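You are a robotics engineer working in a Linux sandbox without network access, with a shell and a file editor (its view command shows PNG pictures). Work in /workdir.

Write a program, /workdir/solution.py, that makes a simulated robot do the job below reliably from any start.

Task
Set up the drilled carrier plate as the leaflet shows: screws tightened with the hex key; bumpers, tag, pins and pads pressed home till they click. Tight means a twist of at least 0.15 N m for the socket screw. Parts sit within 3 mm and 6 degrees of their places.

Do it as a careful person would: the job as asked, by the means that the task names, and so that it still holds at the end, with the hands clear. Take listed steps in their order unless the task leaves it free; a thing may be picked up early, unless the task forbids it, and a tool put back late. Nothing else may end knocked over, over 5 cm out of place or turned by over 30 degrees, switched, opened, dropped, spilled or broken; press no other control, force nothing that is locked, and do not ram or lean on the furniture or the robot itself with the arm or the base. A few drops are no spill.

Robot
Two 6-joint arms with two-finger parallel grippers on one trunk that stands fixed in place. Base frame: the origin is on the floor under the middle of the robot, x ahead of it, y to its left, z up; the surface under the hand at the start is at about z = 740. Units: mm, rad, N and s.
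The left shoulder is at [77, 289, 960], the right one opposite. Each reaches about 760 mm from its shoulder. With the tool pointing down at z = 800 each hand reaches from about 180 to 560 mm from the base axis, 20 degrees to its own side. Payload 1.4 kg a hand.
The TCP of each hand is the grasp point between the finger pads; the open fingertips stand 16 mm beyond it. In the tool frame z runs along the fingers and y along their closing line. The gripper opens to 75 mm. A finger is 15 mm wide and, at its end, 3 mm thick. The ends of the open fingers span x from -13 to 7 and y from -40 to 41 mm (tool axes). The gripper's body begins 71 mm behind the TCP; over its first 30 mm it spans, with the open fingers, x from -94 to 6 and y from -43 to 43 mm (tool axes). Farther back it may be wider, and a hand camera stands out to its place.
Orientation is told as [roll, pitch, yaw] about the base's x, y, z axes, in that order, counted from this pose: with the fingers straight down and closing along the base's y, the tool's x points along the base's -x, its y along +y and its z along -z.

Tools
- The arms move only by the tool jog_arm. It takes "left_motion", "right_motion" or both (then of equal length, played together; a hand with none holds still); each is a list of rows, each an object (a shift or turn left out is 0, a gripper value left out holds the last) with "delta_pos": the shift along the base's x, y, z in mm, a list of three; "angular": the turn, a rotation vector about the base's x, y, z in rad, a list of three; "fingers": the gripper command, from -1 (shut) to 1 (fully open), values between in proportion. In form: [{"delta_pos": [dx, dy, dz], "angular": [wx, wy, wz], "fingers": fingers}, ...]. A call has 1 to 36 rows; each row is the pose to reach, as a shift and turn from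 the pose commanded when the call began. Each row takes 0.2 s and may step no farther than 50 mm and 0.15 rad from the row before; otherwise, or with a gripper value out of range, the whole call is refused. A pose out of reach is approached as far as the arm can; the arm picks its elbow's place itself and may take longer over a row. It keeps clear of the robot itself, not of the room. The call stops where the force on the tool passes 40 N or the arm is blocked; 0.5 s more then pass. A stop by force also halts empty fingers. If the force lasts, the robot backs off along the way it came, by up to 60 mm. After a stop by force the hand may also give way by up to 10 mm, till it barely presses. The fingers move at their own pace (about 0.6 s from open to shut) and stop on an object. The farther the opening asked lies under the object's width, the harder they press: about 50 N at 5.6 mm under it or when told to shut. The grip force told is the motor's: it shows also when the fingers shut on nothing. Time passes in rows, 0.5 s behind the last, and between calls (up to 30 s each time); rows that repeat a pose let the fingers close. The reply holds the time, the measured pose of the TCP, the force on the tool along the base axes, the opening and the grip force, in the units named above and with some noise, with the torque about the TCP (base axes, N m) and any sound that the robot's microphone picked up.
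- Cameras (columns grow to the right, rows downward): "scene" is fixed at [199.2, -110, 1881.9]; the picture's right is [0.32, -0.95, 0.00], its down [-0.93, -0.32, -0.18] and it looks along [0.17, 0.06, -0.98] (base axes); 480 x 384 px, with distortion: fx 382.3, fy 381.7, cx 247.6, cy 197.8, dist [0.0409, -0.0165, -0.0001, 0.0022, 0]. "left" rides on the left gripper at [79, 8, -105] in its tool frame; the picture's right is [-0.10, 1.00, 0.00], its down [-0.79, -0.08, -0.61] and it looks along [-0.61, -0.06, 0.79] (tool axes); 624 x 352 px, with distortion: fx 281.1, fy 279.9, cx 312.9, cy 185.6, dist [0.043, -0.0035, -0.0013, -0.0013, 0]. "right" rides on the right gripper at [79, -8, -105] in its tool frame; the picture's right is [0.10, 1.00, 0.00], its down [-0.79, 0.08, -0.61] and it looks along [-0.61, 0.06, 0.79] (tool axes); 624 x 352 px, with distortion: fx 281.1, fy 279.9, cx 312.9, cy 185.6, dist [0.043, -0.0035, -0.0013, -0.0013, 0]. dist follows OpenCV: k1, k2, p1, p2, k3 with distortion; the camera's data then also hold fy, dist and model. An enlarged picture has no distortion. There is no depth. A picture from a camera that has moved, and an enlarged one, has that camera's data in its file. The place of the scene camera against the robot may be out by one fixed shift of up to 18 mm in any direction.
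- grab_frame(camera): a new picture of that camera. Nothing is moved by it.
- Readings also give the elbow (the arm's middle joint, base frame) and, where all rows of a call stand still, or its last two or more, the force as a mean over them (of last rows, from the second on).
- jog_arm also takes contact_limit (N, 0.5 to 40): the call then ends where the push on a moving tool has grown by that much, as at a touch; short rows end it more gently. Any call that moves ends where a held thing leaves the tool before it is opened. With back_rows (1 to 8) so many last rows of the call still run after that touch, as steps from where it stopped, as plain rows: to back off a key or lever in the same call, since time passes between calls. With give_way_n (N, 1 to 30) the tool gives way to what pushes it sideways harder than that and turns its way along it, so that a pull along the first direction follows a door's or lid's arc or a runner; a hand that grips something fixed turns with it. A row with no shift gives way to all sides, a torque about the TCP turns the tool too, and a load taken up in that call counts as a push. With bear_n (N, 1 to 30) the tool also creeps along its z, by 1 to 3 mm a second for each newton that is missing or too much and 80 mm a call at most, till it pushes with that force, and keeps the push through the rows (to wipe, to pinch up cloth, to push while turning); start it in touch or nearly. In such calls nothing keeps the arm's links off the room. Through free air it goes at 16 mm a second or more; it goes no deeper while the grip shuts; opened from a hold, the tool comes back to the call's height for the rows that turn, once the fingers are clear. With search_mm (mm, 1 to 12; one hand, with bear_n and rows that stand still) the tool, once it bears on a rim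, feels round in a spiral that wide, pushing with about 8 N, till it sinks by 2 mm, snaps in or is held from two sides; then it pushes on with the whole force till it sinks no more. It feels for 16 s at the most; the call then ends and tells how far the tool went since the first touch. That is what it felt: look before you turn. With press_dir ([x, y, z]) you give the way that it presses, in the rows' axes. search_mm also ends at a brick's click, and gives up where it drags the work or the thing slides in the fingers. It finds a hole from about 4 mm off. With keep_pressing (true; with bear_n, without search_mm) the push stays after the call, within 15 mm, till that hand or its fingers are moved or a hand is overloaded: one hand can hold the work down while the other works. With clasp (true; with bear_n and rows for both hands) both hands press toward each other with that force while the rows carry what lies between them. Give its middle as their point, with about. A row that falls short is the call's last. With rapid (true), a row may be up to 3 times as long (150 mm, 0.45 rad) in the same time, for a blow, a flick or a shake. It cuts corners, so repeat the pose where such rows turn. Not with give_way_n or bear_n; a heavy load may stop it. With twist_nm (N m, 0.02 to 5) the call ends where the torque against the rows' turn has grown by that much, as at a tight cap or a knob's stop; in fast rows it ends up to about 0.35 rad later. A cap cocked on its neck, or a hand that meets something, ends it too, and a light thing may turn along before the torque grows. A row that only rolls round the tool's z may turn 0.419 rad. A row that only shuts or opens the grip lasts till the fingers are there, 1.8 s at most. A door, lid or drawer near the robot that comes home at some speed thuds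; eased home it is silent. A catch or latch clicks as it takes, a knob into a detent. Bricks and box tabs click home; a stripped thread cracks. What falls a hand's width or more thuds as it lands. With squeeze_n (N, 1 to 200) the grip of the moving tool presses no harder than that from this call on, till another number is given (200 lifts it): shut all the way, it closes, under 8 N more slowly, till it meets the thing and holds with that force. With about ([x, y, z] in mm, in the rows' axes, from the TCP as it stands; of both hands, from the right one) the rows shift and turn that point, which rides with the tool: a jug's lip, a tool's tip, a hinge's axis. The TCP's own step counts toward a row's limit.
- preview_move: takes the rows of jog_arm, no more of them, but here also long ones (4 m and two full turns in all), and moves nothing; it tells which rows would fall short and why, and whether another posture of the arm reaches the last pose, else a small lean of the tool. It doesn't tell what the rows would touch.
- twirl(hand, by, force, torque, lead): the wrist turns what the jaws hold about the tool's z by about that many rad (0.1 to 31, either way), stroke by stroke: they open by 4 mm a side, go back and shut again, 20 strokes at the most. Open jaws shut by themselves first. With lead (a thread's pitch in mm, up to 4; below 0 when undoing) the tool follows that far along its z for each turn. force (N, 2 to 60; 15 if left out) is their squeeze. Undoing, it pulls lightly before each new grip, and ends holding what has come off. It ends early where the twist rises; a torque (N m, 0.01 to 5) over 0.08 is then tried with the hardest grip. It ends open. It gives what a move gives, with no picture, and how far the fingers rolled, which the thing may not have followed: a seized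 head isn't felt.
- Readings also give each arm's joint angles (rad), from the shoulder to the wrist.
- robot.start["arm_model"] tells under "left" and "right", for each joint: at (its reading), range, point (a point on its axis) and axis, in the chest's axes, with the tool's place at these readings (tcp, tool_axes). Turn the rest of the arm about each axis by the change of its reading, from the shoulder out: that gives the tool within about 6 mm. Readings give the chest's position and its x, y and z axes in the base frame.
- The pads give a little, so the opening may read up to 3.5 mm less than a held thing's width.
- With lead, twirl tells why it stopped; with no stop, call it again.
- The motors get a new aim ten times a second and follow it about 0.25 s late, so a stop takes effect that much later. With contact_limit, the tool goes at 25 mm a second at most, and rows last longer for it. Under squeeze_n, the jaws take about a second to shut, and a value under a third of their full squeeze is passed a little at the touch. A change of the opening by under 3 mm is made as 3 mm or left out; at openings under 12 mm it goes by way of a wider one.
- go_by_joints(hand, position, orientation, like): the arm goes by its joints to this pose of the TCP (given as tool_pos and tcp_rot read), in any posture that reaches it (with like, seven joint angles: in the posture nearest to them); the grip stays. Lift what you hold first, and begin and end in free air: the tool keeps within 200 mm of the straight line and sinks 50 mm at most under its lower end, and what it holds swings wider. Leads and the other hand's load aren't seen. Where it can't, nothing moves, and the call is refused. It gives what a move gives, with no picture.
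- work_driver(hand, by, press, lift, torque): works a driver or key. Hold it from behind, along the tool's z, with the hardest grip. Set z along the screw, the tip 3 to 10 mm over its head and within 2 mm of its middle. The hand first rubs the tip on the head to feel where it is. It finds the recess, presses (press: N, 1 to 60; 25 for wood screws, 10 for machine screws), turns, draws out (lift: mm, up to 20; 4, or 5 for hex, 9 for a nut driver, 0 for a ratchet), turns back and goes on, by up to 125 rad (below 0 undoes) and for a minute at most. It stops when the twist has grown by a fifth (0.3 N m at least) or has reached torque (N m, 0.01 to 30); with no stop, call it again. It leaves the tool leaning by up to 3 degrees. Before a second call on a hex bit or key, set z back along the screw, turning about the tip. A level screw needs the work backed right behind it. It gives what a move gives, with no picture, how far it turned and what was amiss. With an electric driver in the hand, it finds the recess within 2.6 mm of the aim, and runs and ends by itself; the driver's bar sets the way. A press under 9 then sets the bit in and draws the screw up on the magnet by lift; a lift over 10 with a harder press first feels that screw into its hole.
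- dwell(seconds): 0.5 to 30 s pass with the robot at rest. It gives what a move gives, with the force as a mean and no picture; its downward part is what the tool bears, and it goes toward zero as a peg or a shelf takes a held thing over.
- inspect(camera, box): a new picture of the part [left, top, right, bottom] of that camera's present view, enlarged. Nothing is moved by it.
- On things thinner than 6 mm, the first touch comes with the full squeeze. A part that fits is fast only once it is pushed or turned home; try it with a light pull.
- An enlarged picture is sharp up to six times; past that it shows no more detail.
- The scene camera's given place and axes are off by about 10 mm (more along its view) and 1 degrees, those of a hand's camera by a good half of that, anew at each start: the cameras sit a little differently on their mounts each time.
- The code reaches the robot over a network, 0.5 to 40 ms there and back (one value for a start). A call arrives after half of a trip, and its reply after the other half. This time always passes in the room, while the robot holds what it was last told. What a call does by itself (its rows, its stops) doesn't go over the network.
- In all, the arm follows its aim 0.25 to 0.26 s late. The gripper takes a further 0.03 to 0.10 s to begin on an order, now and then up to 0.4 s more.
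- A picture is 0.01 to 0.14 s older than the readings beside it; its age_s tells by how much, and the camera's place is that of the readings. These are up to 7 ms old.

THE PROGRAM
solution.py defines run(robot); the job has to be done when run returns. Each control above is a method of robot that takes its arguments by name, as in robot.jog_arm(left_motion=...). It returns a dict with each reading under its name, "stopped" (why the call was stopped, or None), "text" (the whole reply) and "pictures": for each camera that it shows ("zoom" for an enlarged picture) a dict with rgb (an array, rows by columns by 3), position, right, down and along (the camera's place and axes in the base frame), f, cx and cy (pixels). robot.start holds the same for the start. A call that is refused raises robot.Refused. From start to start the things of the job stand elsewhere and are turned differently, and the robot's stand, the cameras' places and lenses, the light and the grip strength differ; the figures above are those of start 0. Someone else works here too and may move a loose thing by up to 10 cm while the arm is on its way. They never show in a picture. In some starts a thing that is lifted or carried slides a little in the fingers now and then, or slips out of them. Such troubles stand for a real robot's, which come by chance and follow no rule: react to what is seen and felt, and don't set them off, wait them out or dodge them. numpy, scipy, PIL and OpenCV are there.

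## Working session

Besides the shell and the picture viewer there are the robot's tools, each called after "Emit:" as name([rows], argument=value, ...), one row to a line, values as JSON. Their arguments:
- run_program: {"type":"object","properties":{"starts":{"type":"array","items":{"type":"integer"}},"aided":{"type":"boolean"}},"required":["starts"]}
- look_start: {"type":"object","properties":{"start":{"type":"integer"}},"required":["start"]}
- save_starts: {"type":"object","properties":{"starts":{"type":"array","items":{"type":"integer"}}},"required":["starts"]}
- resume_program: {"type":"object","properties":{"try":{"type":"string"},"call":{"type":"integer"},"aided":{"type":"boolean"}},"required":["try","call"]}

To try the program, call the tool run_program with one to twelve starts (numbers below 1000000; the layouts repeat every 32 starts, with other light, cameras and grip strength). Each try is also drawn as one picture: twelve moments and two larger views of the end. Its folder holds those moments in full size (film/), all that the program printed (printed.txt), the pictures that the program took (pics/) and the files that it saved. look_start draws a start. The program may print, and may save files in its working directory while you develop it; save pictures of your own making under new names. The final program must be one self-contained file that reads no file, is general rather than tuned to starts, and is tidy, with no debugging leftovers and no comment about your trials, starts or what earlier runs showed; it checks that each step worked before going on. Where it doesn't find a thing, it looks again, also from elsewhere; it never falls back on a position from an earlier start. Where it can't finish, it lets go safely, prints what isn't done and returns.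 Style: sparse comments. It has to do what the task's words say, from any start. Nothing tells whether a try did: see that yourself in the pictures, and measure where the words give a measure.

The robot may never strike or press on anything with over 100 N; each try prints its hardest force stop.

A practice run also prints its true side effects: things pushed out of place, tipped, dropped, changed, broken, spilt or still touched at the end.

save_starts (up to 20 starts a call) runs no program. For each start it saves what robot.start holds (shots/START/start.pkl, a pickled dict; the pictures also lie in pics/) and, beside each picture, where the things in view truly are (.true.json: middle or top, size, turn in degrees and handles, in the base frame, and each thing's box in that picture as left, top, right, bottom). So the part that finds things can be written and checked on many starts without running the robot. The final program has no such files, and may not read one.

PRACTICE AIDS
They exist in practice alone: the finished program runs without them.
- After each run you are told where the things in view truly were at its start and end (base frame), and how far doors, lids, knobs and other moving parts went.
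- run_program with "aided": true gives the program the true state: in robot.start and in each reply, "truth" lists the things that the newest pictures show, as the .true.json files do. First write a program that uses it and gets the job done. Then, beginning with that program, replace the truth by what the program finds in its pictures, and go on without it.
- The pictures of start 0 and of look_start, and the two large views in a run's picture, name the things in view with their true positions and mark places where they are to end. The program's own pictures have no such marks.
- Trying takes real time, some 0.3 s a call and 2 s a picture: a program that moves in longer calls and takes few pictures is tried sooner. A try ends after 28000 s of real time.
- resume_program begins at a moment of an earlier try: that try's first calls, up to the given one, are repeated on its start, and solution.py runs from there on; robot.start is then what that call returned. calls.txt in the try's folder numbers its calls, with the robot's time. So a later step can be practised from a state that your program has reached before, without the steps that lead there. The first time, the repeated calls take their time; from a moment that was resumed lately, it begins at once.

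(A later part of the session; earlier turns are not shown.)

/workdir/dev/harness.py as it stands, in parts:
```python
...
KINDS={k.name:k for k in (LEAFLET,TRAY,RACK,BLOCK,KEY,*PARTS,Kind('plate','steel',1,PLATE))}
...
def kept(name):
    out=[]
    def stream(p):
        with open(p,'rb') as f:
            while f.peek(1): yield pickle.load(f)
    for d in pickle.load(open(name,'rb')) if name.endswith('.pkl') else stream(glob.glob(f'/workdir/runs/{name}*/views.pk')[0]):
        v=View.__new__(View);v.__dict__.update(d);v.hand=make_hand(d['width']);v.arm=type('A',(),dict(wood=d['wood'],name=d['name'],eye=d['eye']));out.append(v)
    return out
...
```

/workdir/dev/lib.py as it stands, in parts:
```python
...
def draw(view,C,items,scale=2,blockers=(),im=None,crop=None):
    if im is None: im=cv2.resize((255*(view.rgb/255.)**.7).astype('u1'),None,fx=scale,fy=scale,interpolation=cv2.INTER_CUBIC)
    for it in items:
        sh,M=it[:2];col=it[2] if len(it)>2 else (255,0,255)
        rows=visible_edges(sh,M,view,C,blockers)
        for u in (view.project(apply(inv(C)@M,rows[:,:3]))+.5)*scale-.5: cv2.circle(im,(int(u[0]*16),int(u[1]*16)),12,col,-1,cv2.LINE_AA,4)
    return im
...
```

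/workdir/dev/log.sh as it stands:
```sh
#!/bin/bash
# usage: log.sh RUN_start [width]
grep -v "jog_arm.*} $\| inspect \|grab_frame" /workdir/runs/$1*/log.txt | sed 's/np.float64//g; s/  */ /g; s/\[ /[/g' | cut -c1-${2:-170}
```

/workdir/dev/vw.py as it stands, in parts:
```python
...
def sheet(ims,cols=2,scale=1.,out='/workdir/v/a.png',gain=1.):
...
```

View /workdir/runs/026_start34/film.png

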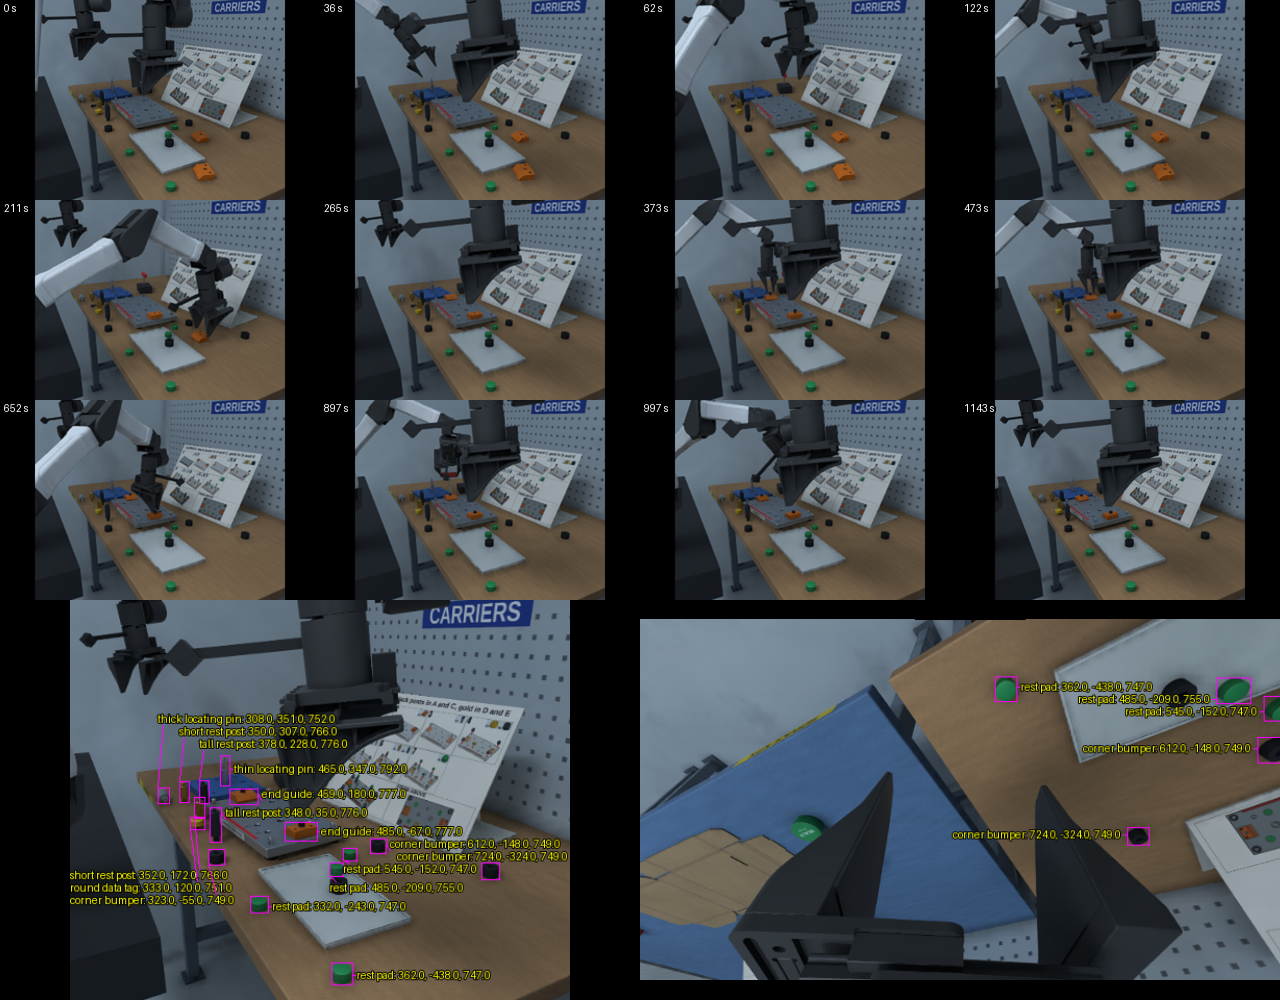

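```bash
cd /workdir; cat > dev/tl.sh <<'EOF'
bash /workdir/dev/log.sh $1 130 | sed -n '/^key /,$p' | grep -v "^\[v\|^held\|^CK" | awk '/^turn /{if(!f){f=1;n=0;print}; n++; prev=last;last=$0; next} {if(f){print last" (n="n")";f=0}; print}'
EOF
bash dev/tl.sh 026_start38 | head -52; echo; bash dev/tl.sh 026_start45 | grep "^touch\|^turn\|^out\|^seen\|^trouble\|^key\|^tighten" | head -50
```

```text
key left 9.97
examine hex key 0.4 0.84 220 [-0.63 -0.21 1.74]
examine hex key 0.45 0.85 209 [-0.61 0.69 0.7 ]
miss [0.44 0.31 0.83 0.17 0.22 0.02]
closed 71.1 72 57.4 [0.28 -0.69 0.38 -0.15 0.01 -0.16]
tighten [252.71 60. ]
plate 0.63 394 [0.38 -0.32 0.44 -0.65 -0.18 -0.05]
plate 0.62 358 [0.02 0.47 0.34 0.11 -0.01 0.19]
settled [-0.98 0.44 6.67]
touch [0.12 0.24 0.51]
turn 249.97 [0.35 0.43 -0.79] [-0.09 -0.35] [0.04 -0.08 0.02] 71.1 
turn 120.08 [-0.49 -1.38 -0.87] [-0.09 -0.15] [0.11 0.13 0.34] 71.1  (n=56)
plate 0.66 700 [-0.45 -1.45 -1.05 0.22 0.01 -0.14]
seen [-0. 0.04 -0.15]
out [-0.69 0.02 0.01]
tighten [220.21 30. ]
plate 0.64 812 [-0.9 -2.41 -0.36 0.02 -0.06 1.91]
plate 0.69 728 [-0.44 -0.46 0.25 0.01 0. -0.03]
settled [-0.2 -0.26 6.35]
touch [-0.7 -0.02 4.45]
turn 217.53 [-1.29 0.49 4.43] [-0.27 -0.39] [0.01 -0.03 0.02] 71.1 
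turn 149.63 [-1.6 1.76 4.53] [-0.11 -0.69] [0.03 -0.04 0.05] 71.1  (n=25)
plate 0.73 284 [-0.59 0.19 0.02 -0.05 0.09 0.22]
seen [-1.8 2.24 4.06]
out [1.51 -1.05 14.41]
plate 0.68 710 [1.03 0.07 -0.06 0.03 -0.09 -0.05]
settled [-1.96 0.41 6.18]
touch [0.11 0.09 2.33]
turn 217.64 [-0.15 0.04 -0.47] [-0.06 -0.28] [0. -0.02 0.04] 71.1 
turn 98.09 [-1.34 -0.28 -0.88] [0.35 0.05] [-0.19 -0.01 0.32] 71.1  (n=54)
plate 0.71 256 [-1.16 -0.3 -1. 0.02 0.15 -0.03]
seen [-0.03 -0.5 -0.44]
more 0.7 96.16 [-0.41 -0.5 0.13] [-0.08 0.14 0.34] 
more 0.7 94.73 [-0.4 -0.31 0.07] [-0.12 0.07 0.38] 
more 1.0 91.42 [-0.35 -0.43 0.16] [-0.02 0.25 0.45] 
more 1.0 88.37 [-0.24 -0.42 0.21] [-0.16 0.26 0.48] 
more 1.4 83.33 [0. -0.34 0.17] [-0.09 0.41 0.58] 
more 1.4 78.92 [-0.44 -0.5 0.12] [-0.09 0.38 0.7 ] 
out [0.2 0.67 -0.68]
===== the key block hex key [] lean 9.82 0.06 t 943.7
plate 0.71 272 [-1.27 -1.37 2.34 0.15 -0.06 -0.09]
plate 0.71 275 [-1. 1.35 -0.35 0.03 0.03 0.19]
hover [1.35 0.39 36.53]
settled [-0.87 -0.39 39.3 ]
touch [0.96 0.71 32.04]
push 2 [1.11 0.75 32.13] [-0.2 0.06] F [0.3 -0.9 1.4] 71.1
push 4 [1.12 0.8 31.99] [0.02 0.19] F [0.4 -0.2 5.1] 71.1
591 jog_arm 960.8 w2.6 c85 {'left_motion': 1, 'squeeze_n': 200} heard: thud
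examine hex key 0.14 -0.9 221 [3.29 -1.26 0.65]
trouble the hex key is not where it was
594 dwell 964.1 w1.5 c85 {'seconds': 0.7} 
search [551.51 394.81 789. ] ['thin pin'] [('gold post', array([465.67, 357.09, 766.02]), (0.6992254089172717)), ('gold post', arr

key left 45.0
tighten [245.21 75. ]
trouble the left screw is not seen
tighten [245.21 75. ]
touch [0.08 -0.43 3.65]
turn 244.04 [-0.28 -0.59 1.51] [0.59 -0.28] [0.06 -0.08 0.01] 71.0 
turn 129.7 [-0.06 -2. -2.72] [-0.15 -0.1 ] [0.14 0.12 0.37] 71.0  (n=72)
seen [0.71 -0.72 -0.73]
out [0.09 0.96 0.13]
tighten [195. 80.]
trouble the right screw is not seen
tighten [185. 80.]
touch [-0.96 -0.95 0.42]
turn 182.86 [-2.85 -3.82 -0.39] [0.44 -0.04] [0. -0.05 0.02] 71.0 
turn 85.4 [-1.68 -1.7 -0.74] [-0.33 0. ] [0.14 0.05 0.31] 71.0  (n=51)
seen [0.05 0.72 -1.87]
out [-0.15 2.17 -1.68]
touch [0.9 -1.18 3.52]
turn 142.58 [0.11 -2.74 3.32] [-0.67 -0.11] [-0.02 -0.12 0.02] 71.0 
turn 85.7 [-0.34 -1.41 -1.14] [-0.63 0.16] [0.12 0.13 0.28] 71.0  (n=25)
seen [0.09 0.4 -1.42]
out [-0.95 0.89 1.37]
touch [0.5 -1.12 4.51]
turn 143.2 [-1.88 -3.52 3.22] [-0.39 -0.19] [-0.07 -0.12 0.01] 71.0 
turn 84.4 [-2. -4.19 3.52] [-0.62 0.39] [-0.05 -0.09 0.05] 71.0  (n=24)
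seen [-1.19 -3.36 3.03]
out [0.81 -1.14 12.72]
touch [1.48 -0.76 3.2 ]
turn 182.75 [-2.07 -1.99 1.02] [0.27 -0.43] [-0.06 -0.15 -0.01] 71.0 
turn 142.03 [-3.96 -1.64 -3.47] [0.38 -0.26] [0.04 0.18 0.36] 71.0  (n=24)
seen [-3.73 -1.51 -3.05]
out [-1.71 2.14 -2.34]
touch [-1.04 0.37 34.88]
```

```bash
cd /workdir/dev; export OMP_NUM_THREADS=1; bash log.sh 026_start44 100 | sed -n '/^key /,$p' | grep -v "^turn" | head -24 | tr '\n' ';' | cut -c1-1200; bash log.sh 026_start38 130 | sed -n '/^key /,$p' | grep "^turn" | sed -n '36,56p' | awk '{print $2,$(NF-1)}' | tr '\n' ' '
```

```text
key left 44.98;[v74 examine];examine hex key 0.74 0.85 194 [-1.01 -0.19 0.39];[v75 examine];examine hex key 0.58 0.5 197 [0.41 0.16 0.42];miss [-0.86 -0.19 -0.07 -0.06 0.01 -0.06];closed 71.0 72 55.6 [0.1 -0.29 0.18 0.17 0.06 0.15];held hex key 0.45 279 [-1.15 -0.16 0.65 -0.1 0. -0.04];[v76 held];tighten [55.21 -115. ];held hex key 0.57 387 [-0.28 -0.07 0.48 -0.11 1.04 0.09];[v77 held];plate 0.55 119 [-0.4 -0.12 1.38 -0.29 0.14 0.02];[v78 wide];held hex key 0.59 389 [-0.05 0. 0.05 -0.01 0.1 -0.01];[v79 held];plate 0.57 143 [-0.02 -0.72 -0.59 -0.04 -0.11 0.16];[v80 wide];settled [0.24 0.71 7.11];touch [-0.41 0.69 3.42];held hex key 0.61 384 [0. -0.09 0.01 -0.02 -0.21 0.06];[v81 held];plate 0.59 551 [-1.04 -0.94 -0.94 0.22 -0.19 -0.24];[v82 wide];
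152.72 0.01] 149.75 0.07] 147.12 0.02] 144.69 0.05] 141.95 0.04] 139.26 -0.01] 137.24 ] 134.76 0.09] 133.03 0.12] 131.17 0.15] 129.84 0.18] 128.11 0.22] 126.7 0.23] 125.42 0.29] 124.33 0.22] 123.47 0.28] 122.5 0.29] 121.53 0.34] 121.03 0.31] 120.53 0.28] 120.08 0.34] 
```

```bash
cd /workdir/dev; export OMP_NUM_THREADS=1; cat > show.py <<'EOF'
from harness import *
"show.py RUN_start idx... [xSCALE]"
sc=[float(a[1:]) for a in sys.argv if a[0]=='x'];sel=[a for a in sys.argv[2:] if a[0]!='x']
vs=kept(sys.argv[1]);ims=[]
for i,v in enumerate(vs):
    if sel and str(i) not in sel and v.info[0] not in sel and v.info[1] not in sel: continue
    items=[(KINDS[v.info[1]].shape,v.info[2])] if v.info[1] in KINDS else []
    im=draw(v,v.pose,items,1,[(v.hand,v.tool,.5)]);cv2.putText(im,f'{i} {v.info[0]}',(5,20),0,.6,(255,255,0));ims.append(im)
sheet(ims,4 if len(ims)>9 else 3 if len(ims)>4 else 2,sc[0] if sc else .75 if len(ims)>9 else 1)
EOF
python show.py 026_start44 79 80 81 82
```

```text
(no output)
```

View /workdir/v/a.png

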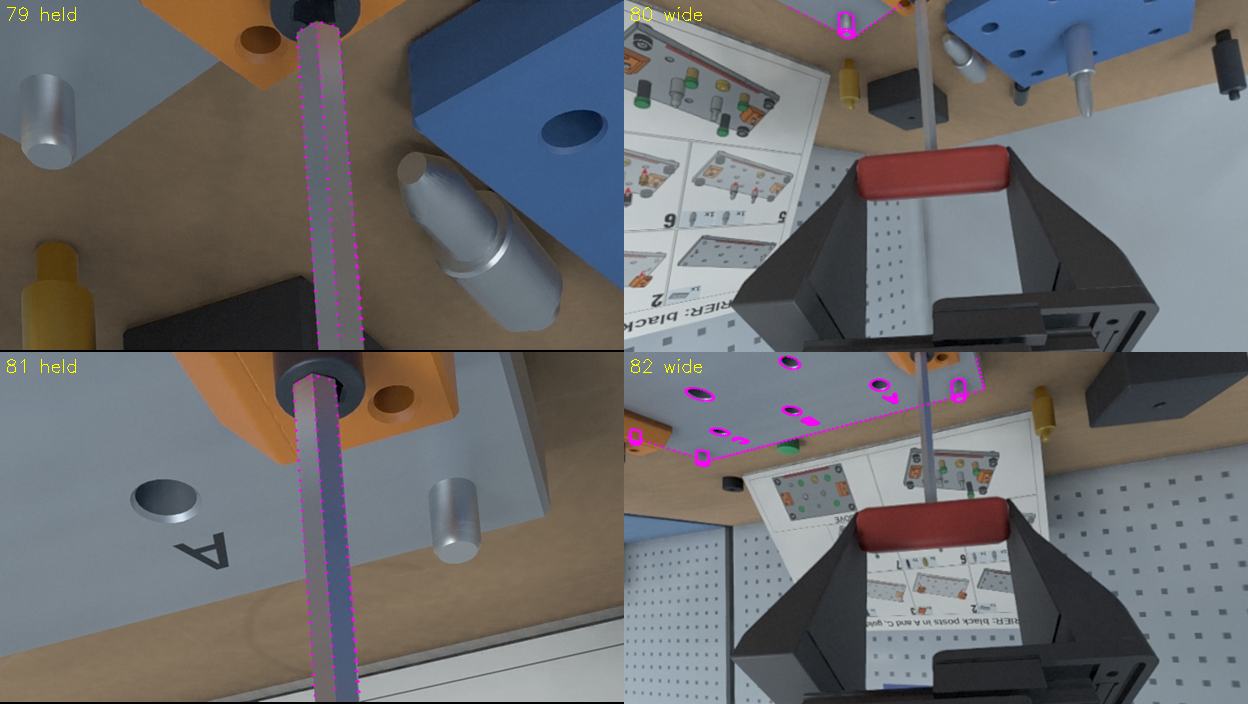

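```bash
cd /workdir/dev
bash log.sh 026_start52 140 | grep -v "^CK" | awk '/===== corner 1/{c++} c==1' | head -48 | grep -v "^\[v" ; echo ======; bash log.sh 026_start57 140 | grep -v "^CK" | awk '/===== corner 3/{c++} c==1' | head -50
```

```text
===== corner 1 bumper [('left', False, 28, 15)] lean 15.0 0.83 t 289.5
examine bumper 0.73 0.92 114 [-0.64 1.35 -1.23]
examine bumper 0.77 0.92 114 [-0.05 -0.89 0.05]
miss [0.08 0.06 -0.53 -0.03 0.12 0.01]
closed 24.7 28 20.9 [2.22 -0.02 1.93 -0. -0.01 -0. ]
held bumper 0.62 64 [-3.82 -0.29 -0.8 -0.15 -0.65 0.04]
======
===== corner 3 bumper [('right', False, 28, 30)] lean 30.0 1.39 t 367.5
[v38 examine]
examine bumper 0.06 -0.9 114 [2.24 -0.09 0.86]
trouble the bumper is not where it was
251 dwell 371.8 w1.4 c59 {'seconds': 0.7} 
search [573.17 -20.16 750. ] [] [('bumper', array([558.78, 42.7 , 748.96]), (0.9840907186191619))]
```

```bash
cd /workdir/dev; bash log.sh 026_start52 150 | grep -v "^CK" | sed -n '/===== corner 1/,$p' | sed -n '10,64p'; echo ======; bash log.sh 026_start57 130 | grep -v "^CK" | sed -n '/===== corner 3/,$p' | sed -n '7,58p'
```

```text
===== corner 1 bumper [] lean 14.23 0.11 t 309.4
held bumper 0.63 69 [-0.14 -0.05 0.15 -0.02 -0.35 0.01]
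[v29 held]
plate 0.62 323 [-1.44 0.69 2.31 0.06 0.03 -0.19]
[v30 wide]
held bumper 0.64 69 [-0.01 -0. 0.03 -0. -0.01 0. ]
[v31 held]
plate 0.66 252 [0.58 -0.29 -0.27 0.01 -0.03 0.06]
[v32 wide]
hover [-0.38 0.93 15.81]
settled [0.16 0.31 16.43]
touch [0.81 -0.66 11.78]
push 2 [-0.26 -0.43 10.37] [0.09 0.02] F [-1. 0.4 2.6] 24.7
push 4 [-0.1 -0.49 10.52] [0.12 0.01] F [1. -1. 5.8] 24.7
push 7 [0.05 -0.43 10.27] [0.01 0.01] F [0.7 -0.4 7.9] 24.7
held bumper 0.65 69 [-0.01 -0.01 0. -0. -0.04 0. ]
[v33 held]
plate 0.68 235 [0.28 -0.01 0.44 0.04 -0.14 -0.09]
[v34 wide]
seen -0.33 -0.44 9.83
push 8 [-0.32 -0.35 9.83] [0.19 -0. ] F [-0.1 0.7 8.6] 24.7
push 12 [0.01 -0.2 9.9 ] [-0.03 -0.04] F [-0.5 0.4 12.6] 24.7
push 16 [-0.28 -0.38 9.94] [0.06 0.02] F [-0.3 0.2 16.5] 24.7
push 20 [-0.88 -0.32 9.05] [0.1 0. ] F [0.7 -0.4 19.7] 24.7
push 24 [-7.37 -0.16 -0.37] [1.72 0.02] F [-0.4 0. 20.8] 25.5
push 30 [-9.43 -0.01 -8.07] [2.34 0.09] F [1.8 0.1 26.7] 27.0
pressed 30 [-9.43 -0.01 -8.07]
push 0 [-4.64 -0.15 -1.7 ] [1.01 0.09] F [0.3 0. -0.1] 26.6
plate 0.66 240 [-0.38 -0.07 -0.1 0.13 -0.03 -0.06]
[v35 seated]
seated 0.26 114 0.84 [-0.01 -0.13 0.05 -0.14 0.54 -0. ]
trouble the bumper is not where it was
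218 dwell 337.8 w1.8 c62 {'seconds': 0.7} 
search [519.63 243.14 778. ] [] [('hex key', array([559.72, 379.37, 795.03]), (0.7695587995709561)), ('black post', array([469.9 , 277.42, 765.36]), (
===== corner 3 bumper [('left', False, 28, 0)] lean 0.0 0.08 t 350.5
[v36 examine]
examine bumper 0.39 0.92 92 [0.43 0.96 -0.97]
[v37 examine]
examine bumper 0.33 0.9 113 [0.8 -0.31 -0.13]
miss [0.29 -0.44 0.03 0.05 -0.01 -0.05]
closed 26.6 28 22.5 [-0.08 0.8 1.59 -0.19 0.12 -0.36]
held bumper 0.55 76 [-3.42 -2.12 0.2 0.38 0.83 0.02]
[v38 held]
===== corner 1 bumper [] lean 0.91 0.0 t 365.0
held bumper 0.49 86 [-0.22 -0.18 0.23 0.03 0.24 0.01]
[v39 held]
plate 0.62 295 [-0.96 -0.48 2.68 0.31 -0.39 -0.24]
[v40 wide]
held bumper 0.47 89 [-0.06 -0.02 0.01 0.02 0.19 0. ]
[v41 held]
plate 0.67 240 [0.5 0.51 0.06 0.06 -0.02 0.08]
[v42 wide]
hover [-1.75 0.4 14.66]
settled [-0.16 -0.64 14.82]
touch [-0.35 0.69 11.24]
======
===== corner 3 bumper [('left', False, 28, 30)] lean 30.0 1.36 t 405.4
[v39 examine]
examine bumper 0.83 0.49 85 [-0.67 1.16 -2.51]
[v40 examine]
examine bumper 0.83 0.04 81 [0.64 -0.27 0.45]
miss [-0.23 -0.04 -0.55 -0. 0.04 0.12]
closed 24.8 28 21.3 [2.35 -0.19 2.21 0.04 0.3 -0.09]
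held bumper 0.12 80 [0.84 0.08 1.27 0.01 2.07 -0.01]
held bumper 0.64 48 [-4.28 -0.07 -3.27 0.55 -2.8 -0.27]
[v41 held]
===== corner 3 bumper [('right', True, 28, 55), ('left', True, 28, 80)] lean 0.0 10.3 t 421.1
held bumper 0.63 70 [-0.84 -0.06 1.69 0. 2.63 0. ]
[v42 held]
[v43 offered]
offered 0.87 64 [-3.11 1.85 1.79] apart 23.13
[v44 offered]
offered 0.85 74 [0.02 -0.38 -0.01] apart 7.48
miss [-0.66 0.23 0.15 0.09 0.13 0.26]
[v45 meeting]
closed 24.8 28 22.5 [-1.09 -0.27 0.3 -0.05 -0.31 0.01]
held bumper 0.74 59 [0.61 -0.12 1.07 0.21 -0.86 -0.2 ]
[v46 held]
held bumper 0.73 60 [-0.15 0.08 0.23 0.07 -0.07 -0.07]
[v47 held]
[v48 offered]
offered 0.53 97 [-1.71 -1.84 1.41] apart 30.99
[v49 offered]
offered 0.51 99 [-0.45 0.39 0.24] apart 7.45
miss [-0.07 0.08 0.23 -0.11 -0.12 -0.1 ]
[v50 meeting]
closed 25.6 28 21.3 [-0.95 -0.12 0.81 0.04 -0.01 0.04]
held bumper 0.52 70 [-1.53 0.22 0.7 0.03 -0.8 -0. ]
[v51 held]
held bumper 0.65 68 [0.01 -0. 0.02 0.01 -0.26 0. ]
[v52 held]
plate 0.69 558 [0.69 -0.31 1.48 0.13 0.14 -0.06]
[v53 wide]
held bumper 0.77 74 [0.73 0. -0.93 -0.01 0.35 0. ]
[v54 held]
plate 0.68 514 [0.04 0.15 -0. -0.03 0.08 0.1 ]
[v55 wide]
hover [1.11 -0.42 15.53]
settled [-0.69 0.07 16.09]
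touch [-0.92 0.62 11.12]
push 2 [-1.28 1.27 9.69] [0.22 -0.11] F [0.9 -1.4 3. ] 26.6
push 8 [-0.88 1.52 9.15] [0.13 -0.49] F [1.4 0.2 8.6] 26.6
push 12 [-0.78 1.47 8.67] [0.19 -0.49] F [-0.7 0.1 11.9] 26.6
push 16 [-0.54 1.77 8.55] [-0.08 -0.53] F [1.3 -1.1 16. ] 26.6
push 20 [-0.78 1.73 8.2 ] [-0.26 -0.45] F [-0.1 -0.3 19.8] 26.6
push 24 [-0.52 1.67 7.81] [-0.19 -0.45] F [1.4 -0.2 22.7] 26.6
push 30 [-2.69 2.36 5.98] [0.4 -0.62] F [0.8 -1.1 29.1] 26.6
pressed 30 [-2.69 2.36 5.98]
```

```bash
cd /workdir/dev; export OMP_NUM_THREADS=1; cat > show.py <<'EOF'
from harness import *
"show.py RUN_start idx... [RUN_start idx...] [xSCALE] [gGAMMA] [cCOLS] [raw]"
opt=lambda c,d:next((float(a[1:]) for a in sys.argv[1:] if a[0]==c and a[1:2].isdigit()),d)
ims=[];groups=[]
for a in sys.argv[1:]:
    if '_start' in a: groups.append((a,[]))
    elif not(a[0] in 'xgc' and a[1:2].isdigit()) and a!='raw': groups[-1][1].append(a)
for run,sel in groups:
    for i,v in enumerate(kept(run)):
        if sel and str(i) not in sel and v.info[0] not in sel and v.info[1] not in sel: continue
        items=[(KINDS[v.info[1]].shape,v.info[2])] if v.info[1] in KINDS and 'raw' not in sys.argv else []
        im=np.ascontiguousarray((255*(v.rgb/255.)**opt('g',.7)).astype('u1'))
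        im=draw(v,v.pose,items,1,[(v.hand,v.tool,.5)],im=im);cv2.putText(im,f'{run[9:]}:{i} {v.info[0]}',(5,20),0,.6,(255,255,0));ims.append(im)
sheet(ims,int(opt('c',4 if len(ims)>9 else 3 if len(ims)>4 else 2)),opt('x',.6 if len(ims)>9 else .8))
EOF
python show.py 026_start52 27 28 33 026_start57 40 41 54 g0.5
```

```text
(no output)
```

View /workdir/v/a.png

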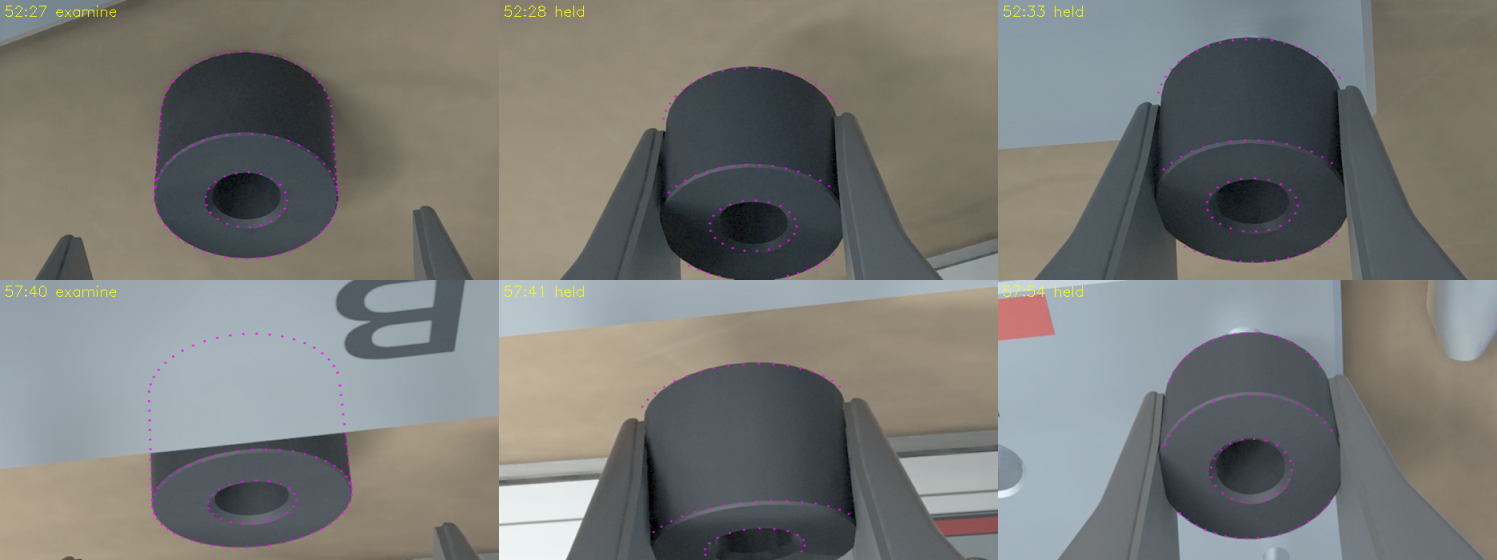

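```bash
cd /workdir/dev; export OMP_NUM_THREADS=1; cat > t72.py <<'EOF'
from harness import *
vs=kept('026_start52');ims=[]
for i in (27,33):
    v=vs[i];im=cv2.resize((255*(v.rgb/255.)**.45).astype('u1'),None,fx=2,fy=2,interpolation=cv2.INTER_CUBIC)
    ims.append(draw(v,v.pose,[(BUMPER.shape,v.info[2]),(v.hand,v.tool,(0,255,0))],2,[],im=im)[:,250:1000])
sheet(ims,2,1)
EOF
python t72.py; for s in 37 40 50 52 57; do grep -h "^closed" ../runs/026_start$s*/log.txt | awk '$3==28||$3==24{printf "%s/%s/%s ",$2,$3,$4}'; echo; done
```

```text
26.2/28/57.2 24.8/28/21.9 24.8/28/21.1 26.9/28/21.1 26.6/28/21.3 26.6/28/21.5 24.8/28/21.2 25.2/28/19.3 25.2/28/21.4 25.5/28/22.9 23.1/24/57.1 23.1/24/57.0 22.8/24/23.1 22.8/24/21.0 23.1/24/22.4 22.8/24/21.8 23.1/24/21.4 
26.2/28/57.4 24.9/28/20.6 24.4/28/21.5 25.3/28/24.9 26.6/28/22.2 24.4/28/21.5 24.1/28/21.1 27.1/28/21.4 26.8/28/22.8 26.8/28/21.2 23.1/24/57.0 22.9/24/22.2 23.1/24/22.7 22.9/24/21.5 22.9/24/20.7 22.9/24/22.3 22.8/24/22.2 
26.2/28/52.8 24.9/28/21.9 24.8/28/21.7 24.4/28/21.4 24.8/28/23.8 24.8/28/23.5 23.2/24/20.8 23.2/24/20.9 23.1/24/25.9 23.1/24/20.9 
26.2/28/56.9 24.7/28/22.5 24.7/28/21.2 24.7/28/20.9 26.6/28/22.5 25.1/28/20.5 22.8/24/57.4 23.2/24/56.9 23.2/24/21.5 23.2/24/21.1 23.2/24/21.7 23.2/24/21.8 
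26.3/28/51.4 24.8/28/21.1 24.5/28/21.6 25.6/28/25.4 26.3/28/24.5 24.5/28/24.5 24.8/28/21.3 24.8/28/22.5 25.6/28/21.3 26.3/28/25.4 26.6/28/25.2 23.0/24/25.1 23.0/24/25.7 23.0/24/25.2 23.0/24/21.3 23.0/24/24.7 
```

View /workdir/v/a.png

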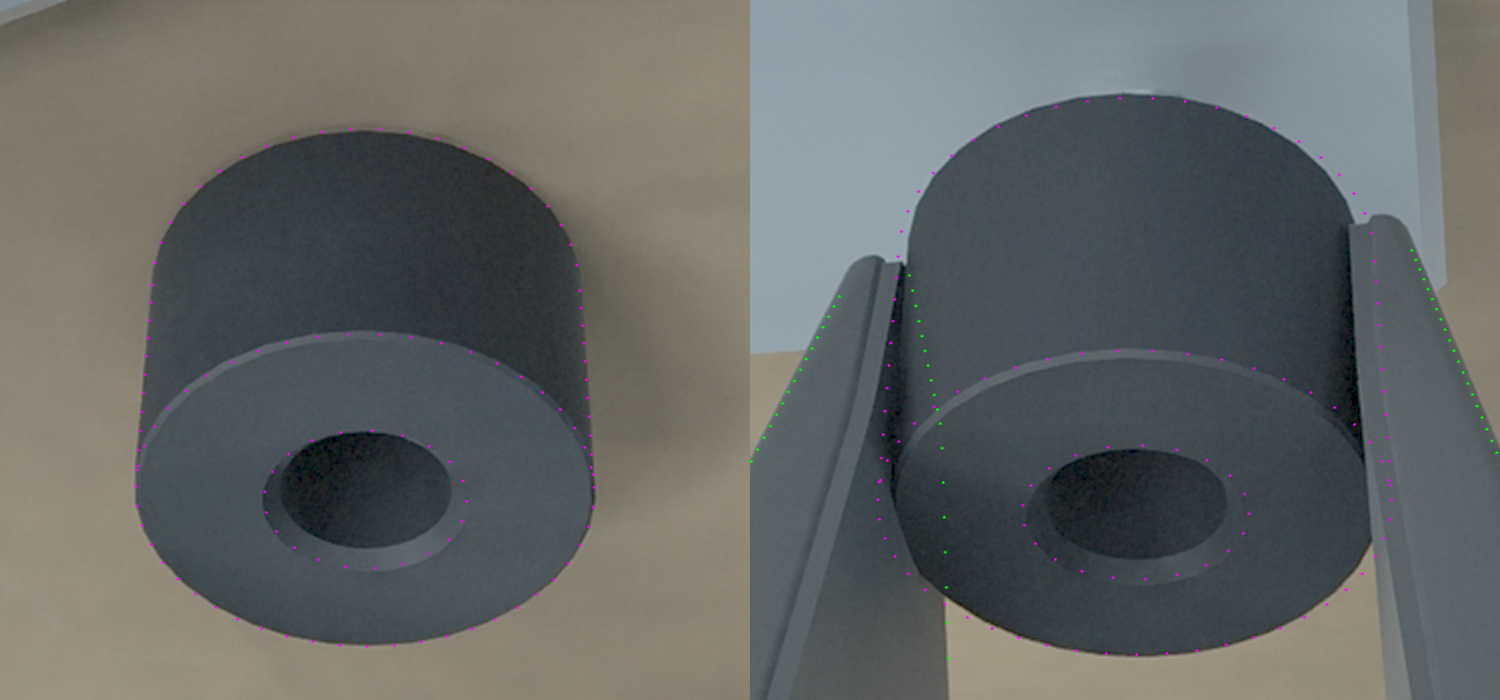

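```bash
cd /workdir/dev; cat > seq.py <<'EOF'
import glob,re,sys
rows=[]
for f in sorted(glob.glob(f'/workdir/runs/{sys.argv[1]}*/log.txt')):
    cur=None
    for l in open(f):
        w=re.sub(r'[\[\]]',' ',l).split()
        if not w: continue
        if w[0]=='=====':
            m=re.match(r'===== (the key block|corner \d|\S+) (.*?) \[.*lean (\S+)',l);cur=[m[2],f.split('start')[1].split('/')[0],f'L{float(m[3]):.0f}'];rows.append(cur)
        elif cur is None: continue
        elif w[0]=='touch': cur.append(f'|t{float(w[3]):.1f}')
        elif w[0]=='push' and w[1]!='0': cur.append(f'{w[1]}:{float(w[4]):.1f}')
        elif w[0]=='seen' and len(w)==4: cur.append(f'seen({float(w[1]):.1f},{float(w[2]):.1f},{float(w[3]):.1f})')
        elif w[0]=='pressed': cur.append('CLICK' if 'snap' in l else 'no')
        elif w[0]=='seated': cur.append(f's{float(w[1]):.1f}/{float(w[6]):.1f}')
        elif w[0] in('again','trouble'): cur.append(w[0].upper())
        elif w[0] in('run','key'): cur=None
for r in sorted(rows):
    if len(r)>3 and (len(sys.argv)<3 or any(a in r[0] for a in sys.argv[2:])): print(*r)
EOF
python seq.py 026 | cut -c1-230 | awk '{k=$1$2; sub(/[0-9]+$/,"",k); c[k]++; if (c[k]<=7 || /seen|AGAIN|TROUBLE/) print}'
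```

```text
black post 37 L29 |t12.7 2:-0.3 3:-0.7 no s0.7/-0.4
black post 37 L30 TROUBLE
black post 37 L30 |t12.5 2:10.4 3:-0.0 no s0.8/-0.6
black post 40 L30 |t30.9 2:30.9 4:30.9 7:30.9 seen(7.1,-2.8,30.9) |t31.2 2:31.1 4:31.4 7:30.7 seen(4.0,0.4,30.8) |t30.6 2:31.1 4:31.1 7:31.0 seen(7.1,-2.8,30.6) |t28.9 2:29.1 4:29.1 7:28.8 seen(6.9,-3.1,28.3) |t28.2 2:28.5 4:28.0 
black post 40 L42 |t21.9 2:22.2 4:21.9 7:22.0 seen(0.2,-0.2,22.1) |t20.7 2:14.6 4:14.0 7:13.5 seen(-0.8,1.6,13.1) |t13.5 2:13.7 4:13.6 7:13.8 seen(-1.3,2.1,13.5) |t13.8 2:13.9 4:13.9 7:13.8 seen(-1.1,1.7,13.3) |t13.5 2:13.7 4:13.8
black post 40 L55 |t13.8 2:3.7 3:-0.8 no s0.8/-0.1
black post 50 L0 |t13.2 2:6.8 3:-0.0 no s0.7/-0.9
black post 50 L0 |t13.9 2:13.9 4:13.9 7:14.0 seen(-1.2,2.1,13.6) |t13.8 2:7.2 3:-0.1 no s0.7/-0.8
black post 52 L40 |t12.8 2:11.5 4:10.9 3:10.7 6:10.6 12:10.7 no s0.1/-0.2 TROUBLE
bumper 37 L1 |t12.4 2:9.6 8:-1.5 12:-2.2 16:-3.7 CLICK s0.8/-1.2
bumper 37 L1 |t9.7 2:6.0 8:-0.8 12:-1.0 16:-1.9 CLICK s0.8/-0.4
bumper 37 L30 |t12.1 2:8.6 8:0.1 12:-1.0 16:-1.7 CLICK s0.8/-0.4
bumper 37 L38 |t10.6 2:6.6 8:0.8 no s0.7/1.2 AGAIN 8:0.5 no s0.7/1.3 AGAIN 8:-2.8 no s0.7/1.1 AGAIN 8:4.5 no s0.8/1.0
bumper 40 L0 |t11.5 2:8.6 8:8.4 12:8.3 16:8.2 20:6.9 24:-2.4 30:-4.9 no s0.3/2.1 AGAIN 8:0.2 12:-0.8 16:-1.2 20:-2.0 24:-2.4 30:-6.7 no s0.8/-0.4 AGAIN 8:-3.2 12:-3.2 16:-3.3 20:-4.4 CLICK s0.8/-1.5
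bumper 40 L0 |t9.3 2:8.5 8:4.5 12:-1.8 CLICK s0.8/-0.3
bumper 40 L30 |t12.3 2:12.1 4:11.9 7:12.0 seen(-0.1,0.1,11.7) 8:11.3 12:11.0 16:-2.0 CLICK s0.8/-0.2
bumper 40 L46 |t12.6 2:12.2 4:7.3 8:1.5 no s0.7/1.1 AGAIN 8:-0.8 no s0.7/0.9 AGAIN 8:2.5 no s0.7/0.8 AGAIN 8:3.7 no s0.7/-0.0
bumper 52 L1 |t11.2 2:3.7 8:-4.7 12:-5.1 16:-5.1 20:-5.0 24:-5.2 30:-6.5 no s0.1/1.9 TROUBLE
bumper 52 L14 |t11.8 2:10.4 4:10.5 7:10.3 seen(-0.3,-0.4,9.8) 8:9.8 12:9.9 16:9.9 20:9.1 24:-0.4 30:-8.1 no s0.3/0.1 TROUBLE
bumper 52 L30 |t12.2 2:12.5 4:12.5 7:12.9 seen(-0.6,0.1,12.0) 8:0.6 12:0.5 16:-0.3 CLICK s0.8/-0.3
bumper 52 L38 |t12.2 2:12.5 4:12.6 7:13.2 seen(0.7,-0.2,12.2) |t12.4 2:12.3 4:12.9 7:13.3 seen(0.8,0.0,12.2) |t12.1 2:12.4 4:12.9 7:13.2 seen(0.0,-2.0,12.3) |t11.6 2:9.6 8:8.7 CLICK s0.7/-0.3 TROUBLE TROUBLE TROUBLE TROUBLE TROUBL
bumper 57 L0 TROUBLE
bumper 57 L0 |t11.1 2:9.7 8:9.2 12:8.7 16:8.6 20:8.2 24:7.8 30:6.0 no s0.1/2.6 TROUBLE
bumper 57 L0 |t9.6 2:5.9 8:-5.2 12:-5.8 16:-6.0 20:-6.5 24:-6.7 30:-7.5 no s0.3/-5.9 TROUBLE
bumper 57 L0 |t9.7 2:9.4 8:8.6 12:8.1 16:7.6 20:6.6 24:2.1 30:-6.1 no s0.3/1.0 AGAIN 8:1.3 12:0.2 16:-0.5 20:-1.7 24:-3.2 30:-5.4 no s0.7/2.1 AGAIN 8:-2.8 12:-3.5 16:-3.9 20:-5.3 24:-8.0 CLICK s0.8/-1.8
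bumper 57 L1 |t10.9 2:7.3 8:-6.6 12:-8.1 16:-8.3 20:-8.7 24:-9.1 30:-10.3 no s0.1/3.4 TROUBLE
bumper 57 L30 TROUBLE
end guide 32 L0 TROUBLE
end guide 32 L15 |t11.7 2:11.5 4:11.8 7:12.0 seen(-1.3,-1.2,11.4) |t9.2 2:4.8 3:0.7 no s0.7/0.6
end guide 32 L15 |t8.1 2:6.2 3:1.0 no s0.7/0.6
end guide 34 L0 |t9.2 2:3.3 3:0.6 no s0.6/0.5
end guide 34 L15 |t10.0 2:6.2 3:0.6 no s0.7/0.3
end guide 38 L0 |t7.8 2:7.1 3:3.0 6:1.1 12:0.6 no s0.6/0.1
end guide 38 L15 |t11.8 2:9.9 4:1.6 3:0.7 no s0.8/0.6
end guide 51 L30 TROUBLE TROUBLE TROUBLE TROUBLE TROUBLE TROUBLE TROUBLE TROUBLE TROUBLE TROUBLE
gold post 37 L15 |t12.6 2:8.2 3:-0.4 no s0.6/-0.8
gold post 37 L38 |t12.7 2:12.8 4:12.8 7:12.7 seen(-0.6,-0.1,12.7) 3:12.7 6:4.9 12:-1.4 no s0.6/-1.0
gold post 40 L15 |t13.0 2:10.4 3:2.3 6:-1.1 no s0.6/-1.6
gold post 40 L15 |t14.8 2:10.8 3:0.7 no s0.6/-1.1
gold post 50 L0 |t12.3 2:10.9 3:7.0 6:-0.0 no s0.5/-0.2
gold post 50 L15 |t12.4 2:9.1 3:3.3 6:-0.4 no s0.6/-0.8
gold post 52 L15 |t12.5 2:11.3 3:6.8 6:-0.8 no s0.6/-1.1
hex key 34 L40 |t31.0 2:20.5
hex key 38 L10 |t32.0 2:32.1 4:32.0 TROUBLE TROUBLE TROUBLE TROUBLE TROUBLE
hex key 45 L37 |t34.9 2:28.4
pad 37 L30 |t4.5 2:0.3 8:-0.4 12:-0.8 16:-2.0 CLICK s0.7/-0.9
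pad 37 L30 |t6.2 2:2.7 8:0.3 12:-1.0 16:-1.7 CLICK s0.8/-0.9
pad 37 L30 |t6.7 2:2.0 8:0.4 12:-0.0 16:-1.4 CLICK s0.8/-0.1
pad 37 L38 |t6.5 2:1.4 8:1.0 no s0.7/1.5 AGAIN 8:1.8 12:0.9 CLICK s0.7/-0.3
pad 40 L15 |t1.4 2:-0.1 8:-0.4 12:-0.4 16:-1.6 CLICK s0.8/-0.6
pad 40 L15 |t5.6 2:0.6 8:-0.7 12:-0.8 16:-1.9 CLICK s0.8/-1.1
pad 40 L30 |t3.1 2:0.5 8:0.5 12:-0.0 16:-1.2 CLICK s0.8/0.0
pad 40 L37 |t6.3 2:1.3 8:1.6 no s0.7/1.6 AGAIN 8:1.2 12:0.5 CLICK s0.7/-0.4
pad 57 L38 |t6.3 2:2.1 8:1.6 no s0.7/1.2 AGAIN 8:1.4 12:0.8 16:-0.2 CLICK s0.8/-0.0
screw 32 L0 TROUBLE
screw 32 L0 |t14.4 2:7.5 3:0.1 no s0.7/0.1
screw 32 L0 |t15.9 2:10.1 3:1.5 6:-0.1 no s0.7/-0.1
screw 34 L45 |t13.7 2:8.6 3:2.1 6:0.6 no s0.7/1.1
screw 34 L45 |t16.1 2:12.3 3:5.8 6:-0.3 no s0.6/-0.1
screw 38 L38 |t11.8 2:7.3 3:-0.2 no s0.7/-0.1
screw 38 L45 |t14.1 2:4.1 3:1.3 6:-0.1 no s0.7/1.1
screw 44 L50 |t18.4 2:18.0 4:17.8 7:17.9 seen(0.1,-1.6,17.7) |t17.7 2:17.4 4:17.4 7:16.9 seen(3.1,-3.0,16.3) |t17.8 2:17.6 4:17.5 7:17.3 seen(0.3,-0.4,17.6) |t16.7 2:16.9 4:16.6 7:15.9 seen(5.2,-3.0,15.7) 3:16.1 6:15.6 12:9.1 no s
tag 37 L0 |t8.7 2:8.2 4:6.7 8:4.3 12:3.4 16:-0.7 CLICK s0.9/-0.3
tag 40 L0 |t8.7 2:7.6 4:7.6 7:5.2 8:5.1 12:4.2 16:-0.1 CLICK s0.9/-0.4
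tag 50 L0 |t8.9 2:8.1 4:7.6 7:5.5 8:5.2 12:4.4 16:0.1 CLICK s0.9/-0.4
tag 52 L0 |t9.5 2:8.1 4:7.2 7:5.2 8:5.0 12:4.3 16:-0.2 CLICK s0.8/-0.4
tag 57 L0 |t8.4 2:7.8 4:6.8 8:4.6 12:2.7 16:-1.4 CLICK s0.9/-0.4
thick pin 37 L30 |t14.1 2:10.0 8:5.3 12:-0.9 CLICK s0.5/0.3
thick pin 40 L38 |t12.1 2:11.1 8:6.7 12:5.1 CLICK s0.6/0.4
thick pin 50 L45 |t12.7 2:12.0 4:7.1 8:6.0 12:5.1 16:1.6 CLICK s0.4/0.2
thick pin 52 L0 |t12.0 2:10.4 8:6.4 12:4.7 16:0.7 CLICK s0.4/0.2
thick pin 57 L75 |t14.1 2:10.5 8:4.7 12:1.6 16:-2.9 CLICK s0.5/0.3
thin pin 37 L15 |t14.8 2:10.5 8:5.7 12:4.3 16:-0.1 CLICK s0.6/0.2
thin pin 40 L15 |t14.0 2:14.1 4:14.1 7:14.6 seen(2.1,0.4,14.3) |t14.9 2:11.3 8:5.3 12:4.5 16:0.1 CLICK s0.6/0.1
thin pin 50 L0 TROUBLE
thin pin 50 L0 |t13.4 2:11.9 4:10.6 8:7.0 12:5.8 16:1.4 CLICK s0.4/0.3
thin pin 52 L0 |t10.7 2:10.1 8:5.4 12:4.3 16:0.1 CLICK s0.4/-0.2
thin pin 57 L0 |t13.0 2:11.5 4:9.7 8:5.8 12:4.0 16:-0.4 CLICK s0.4/-0.3
```

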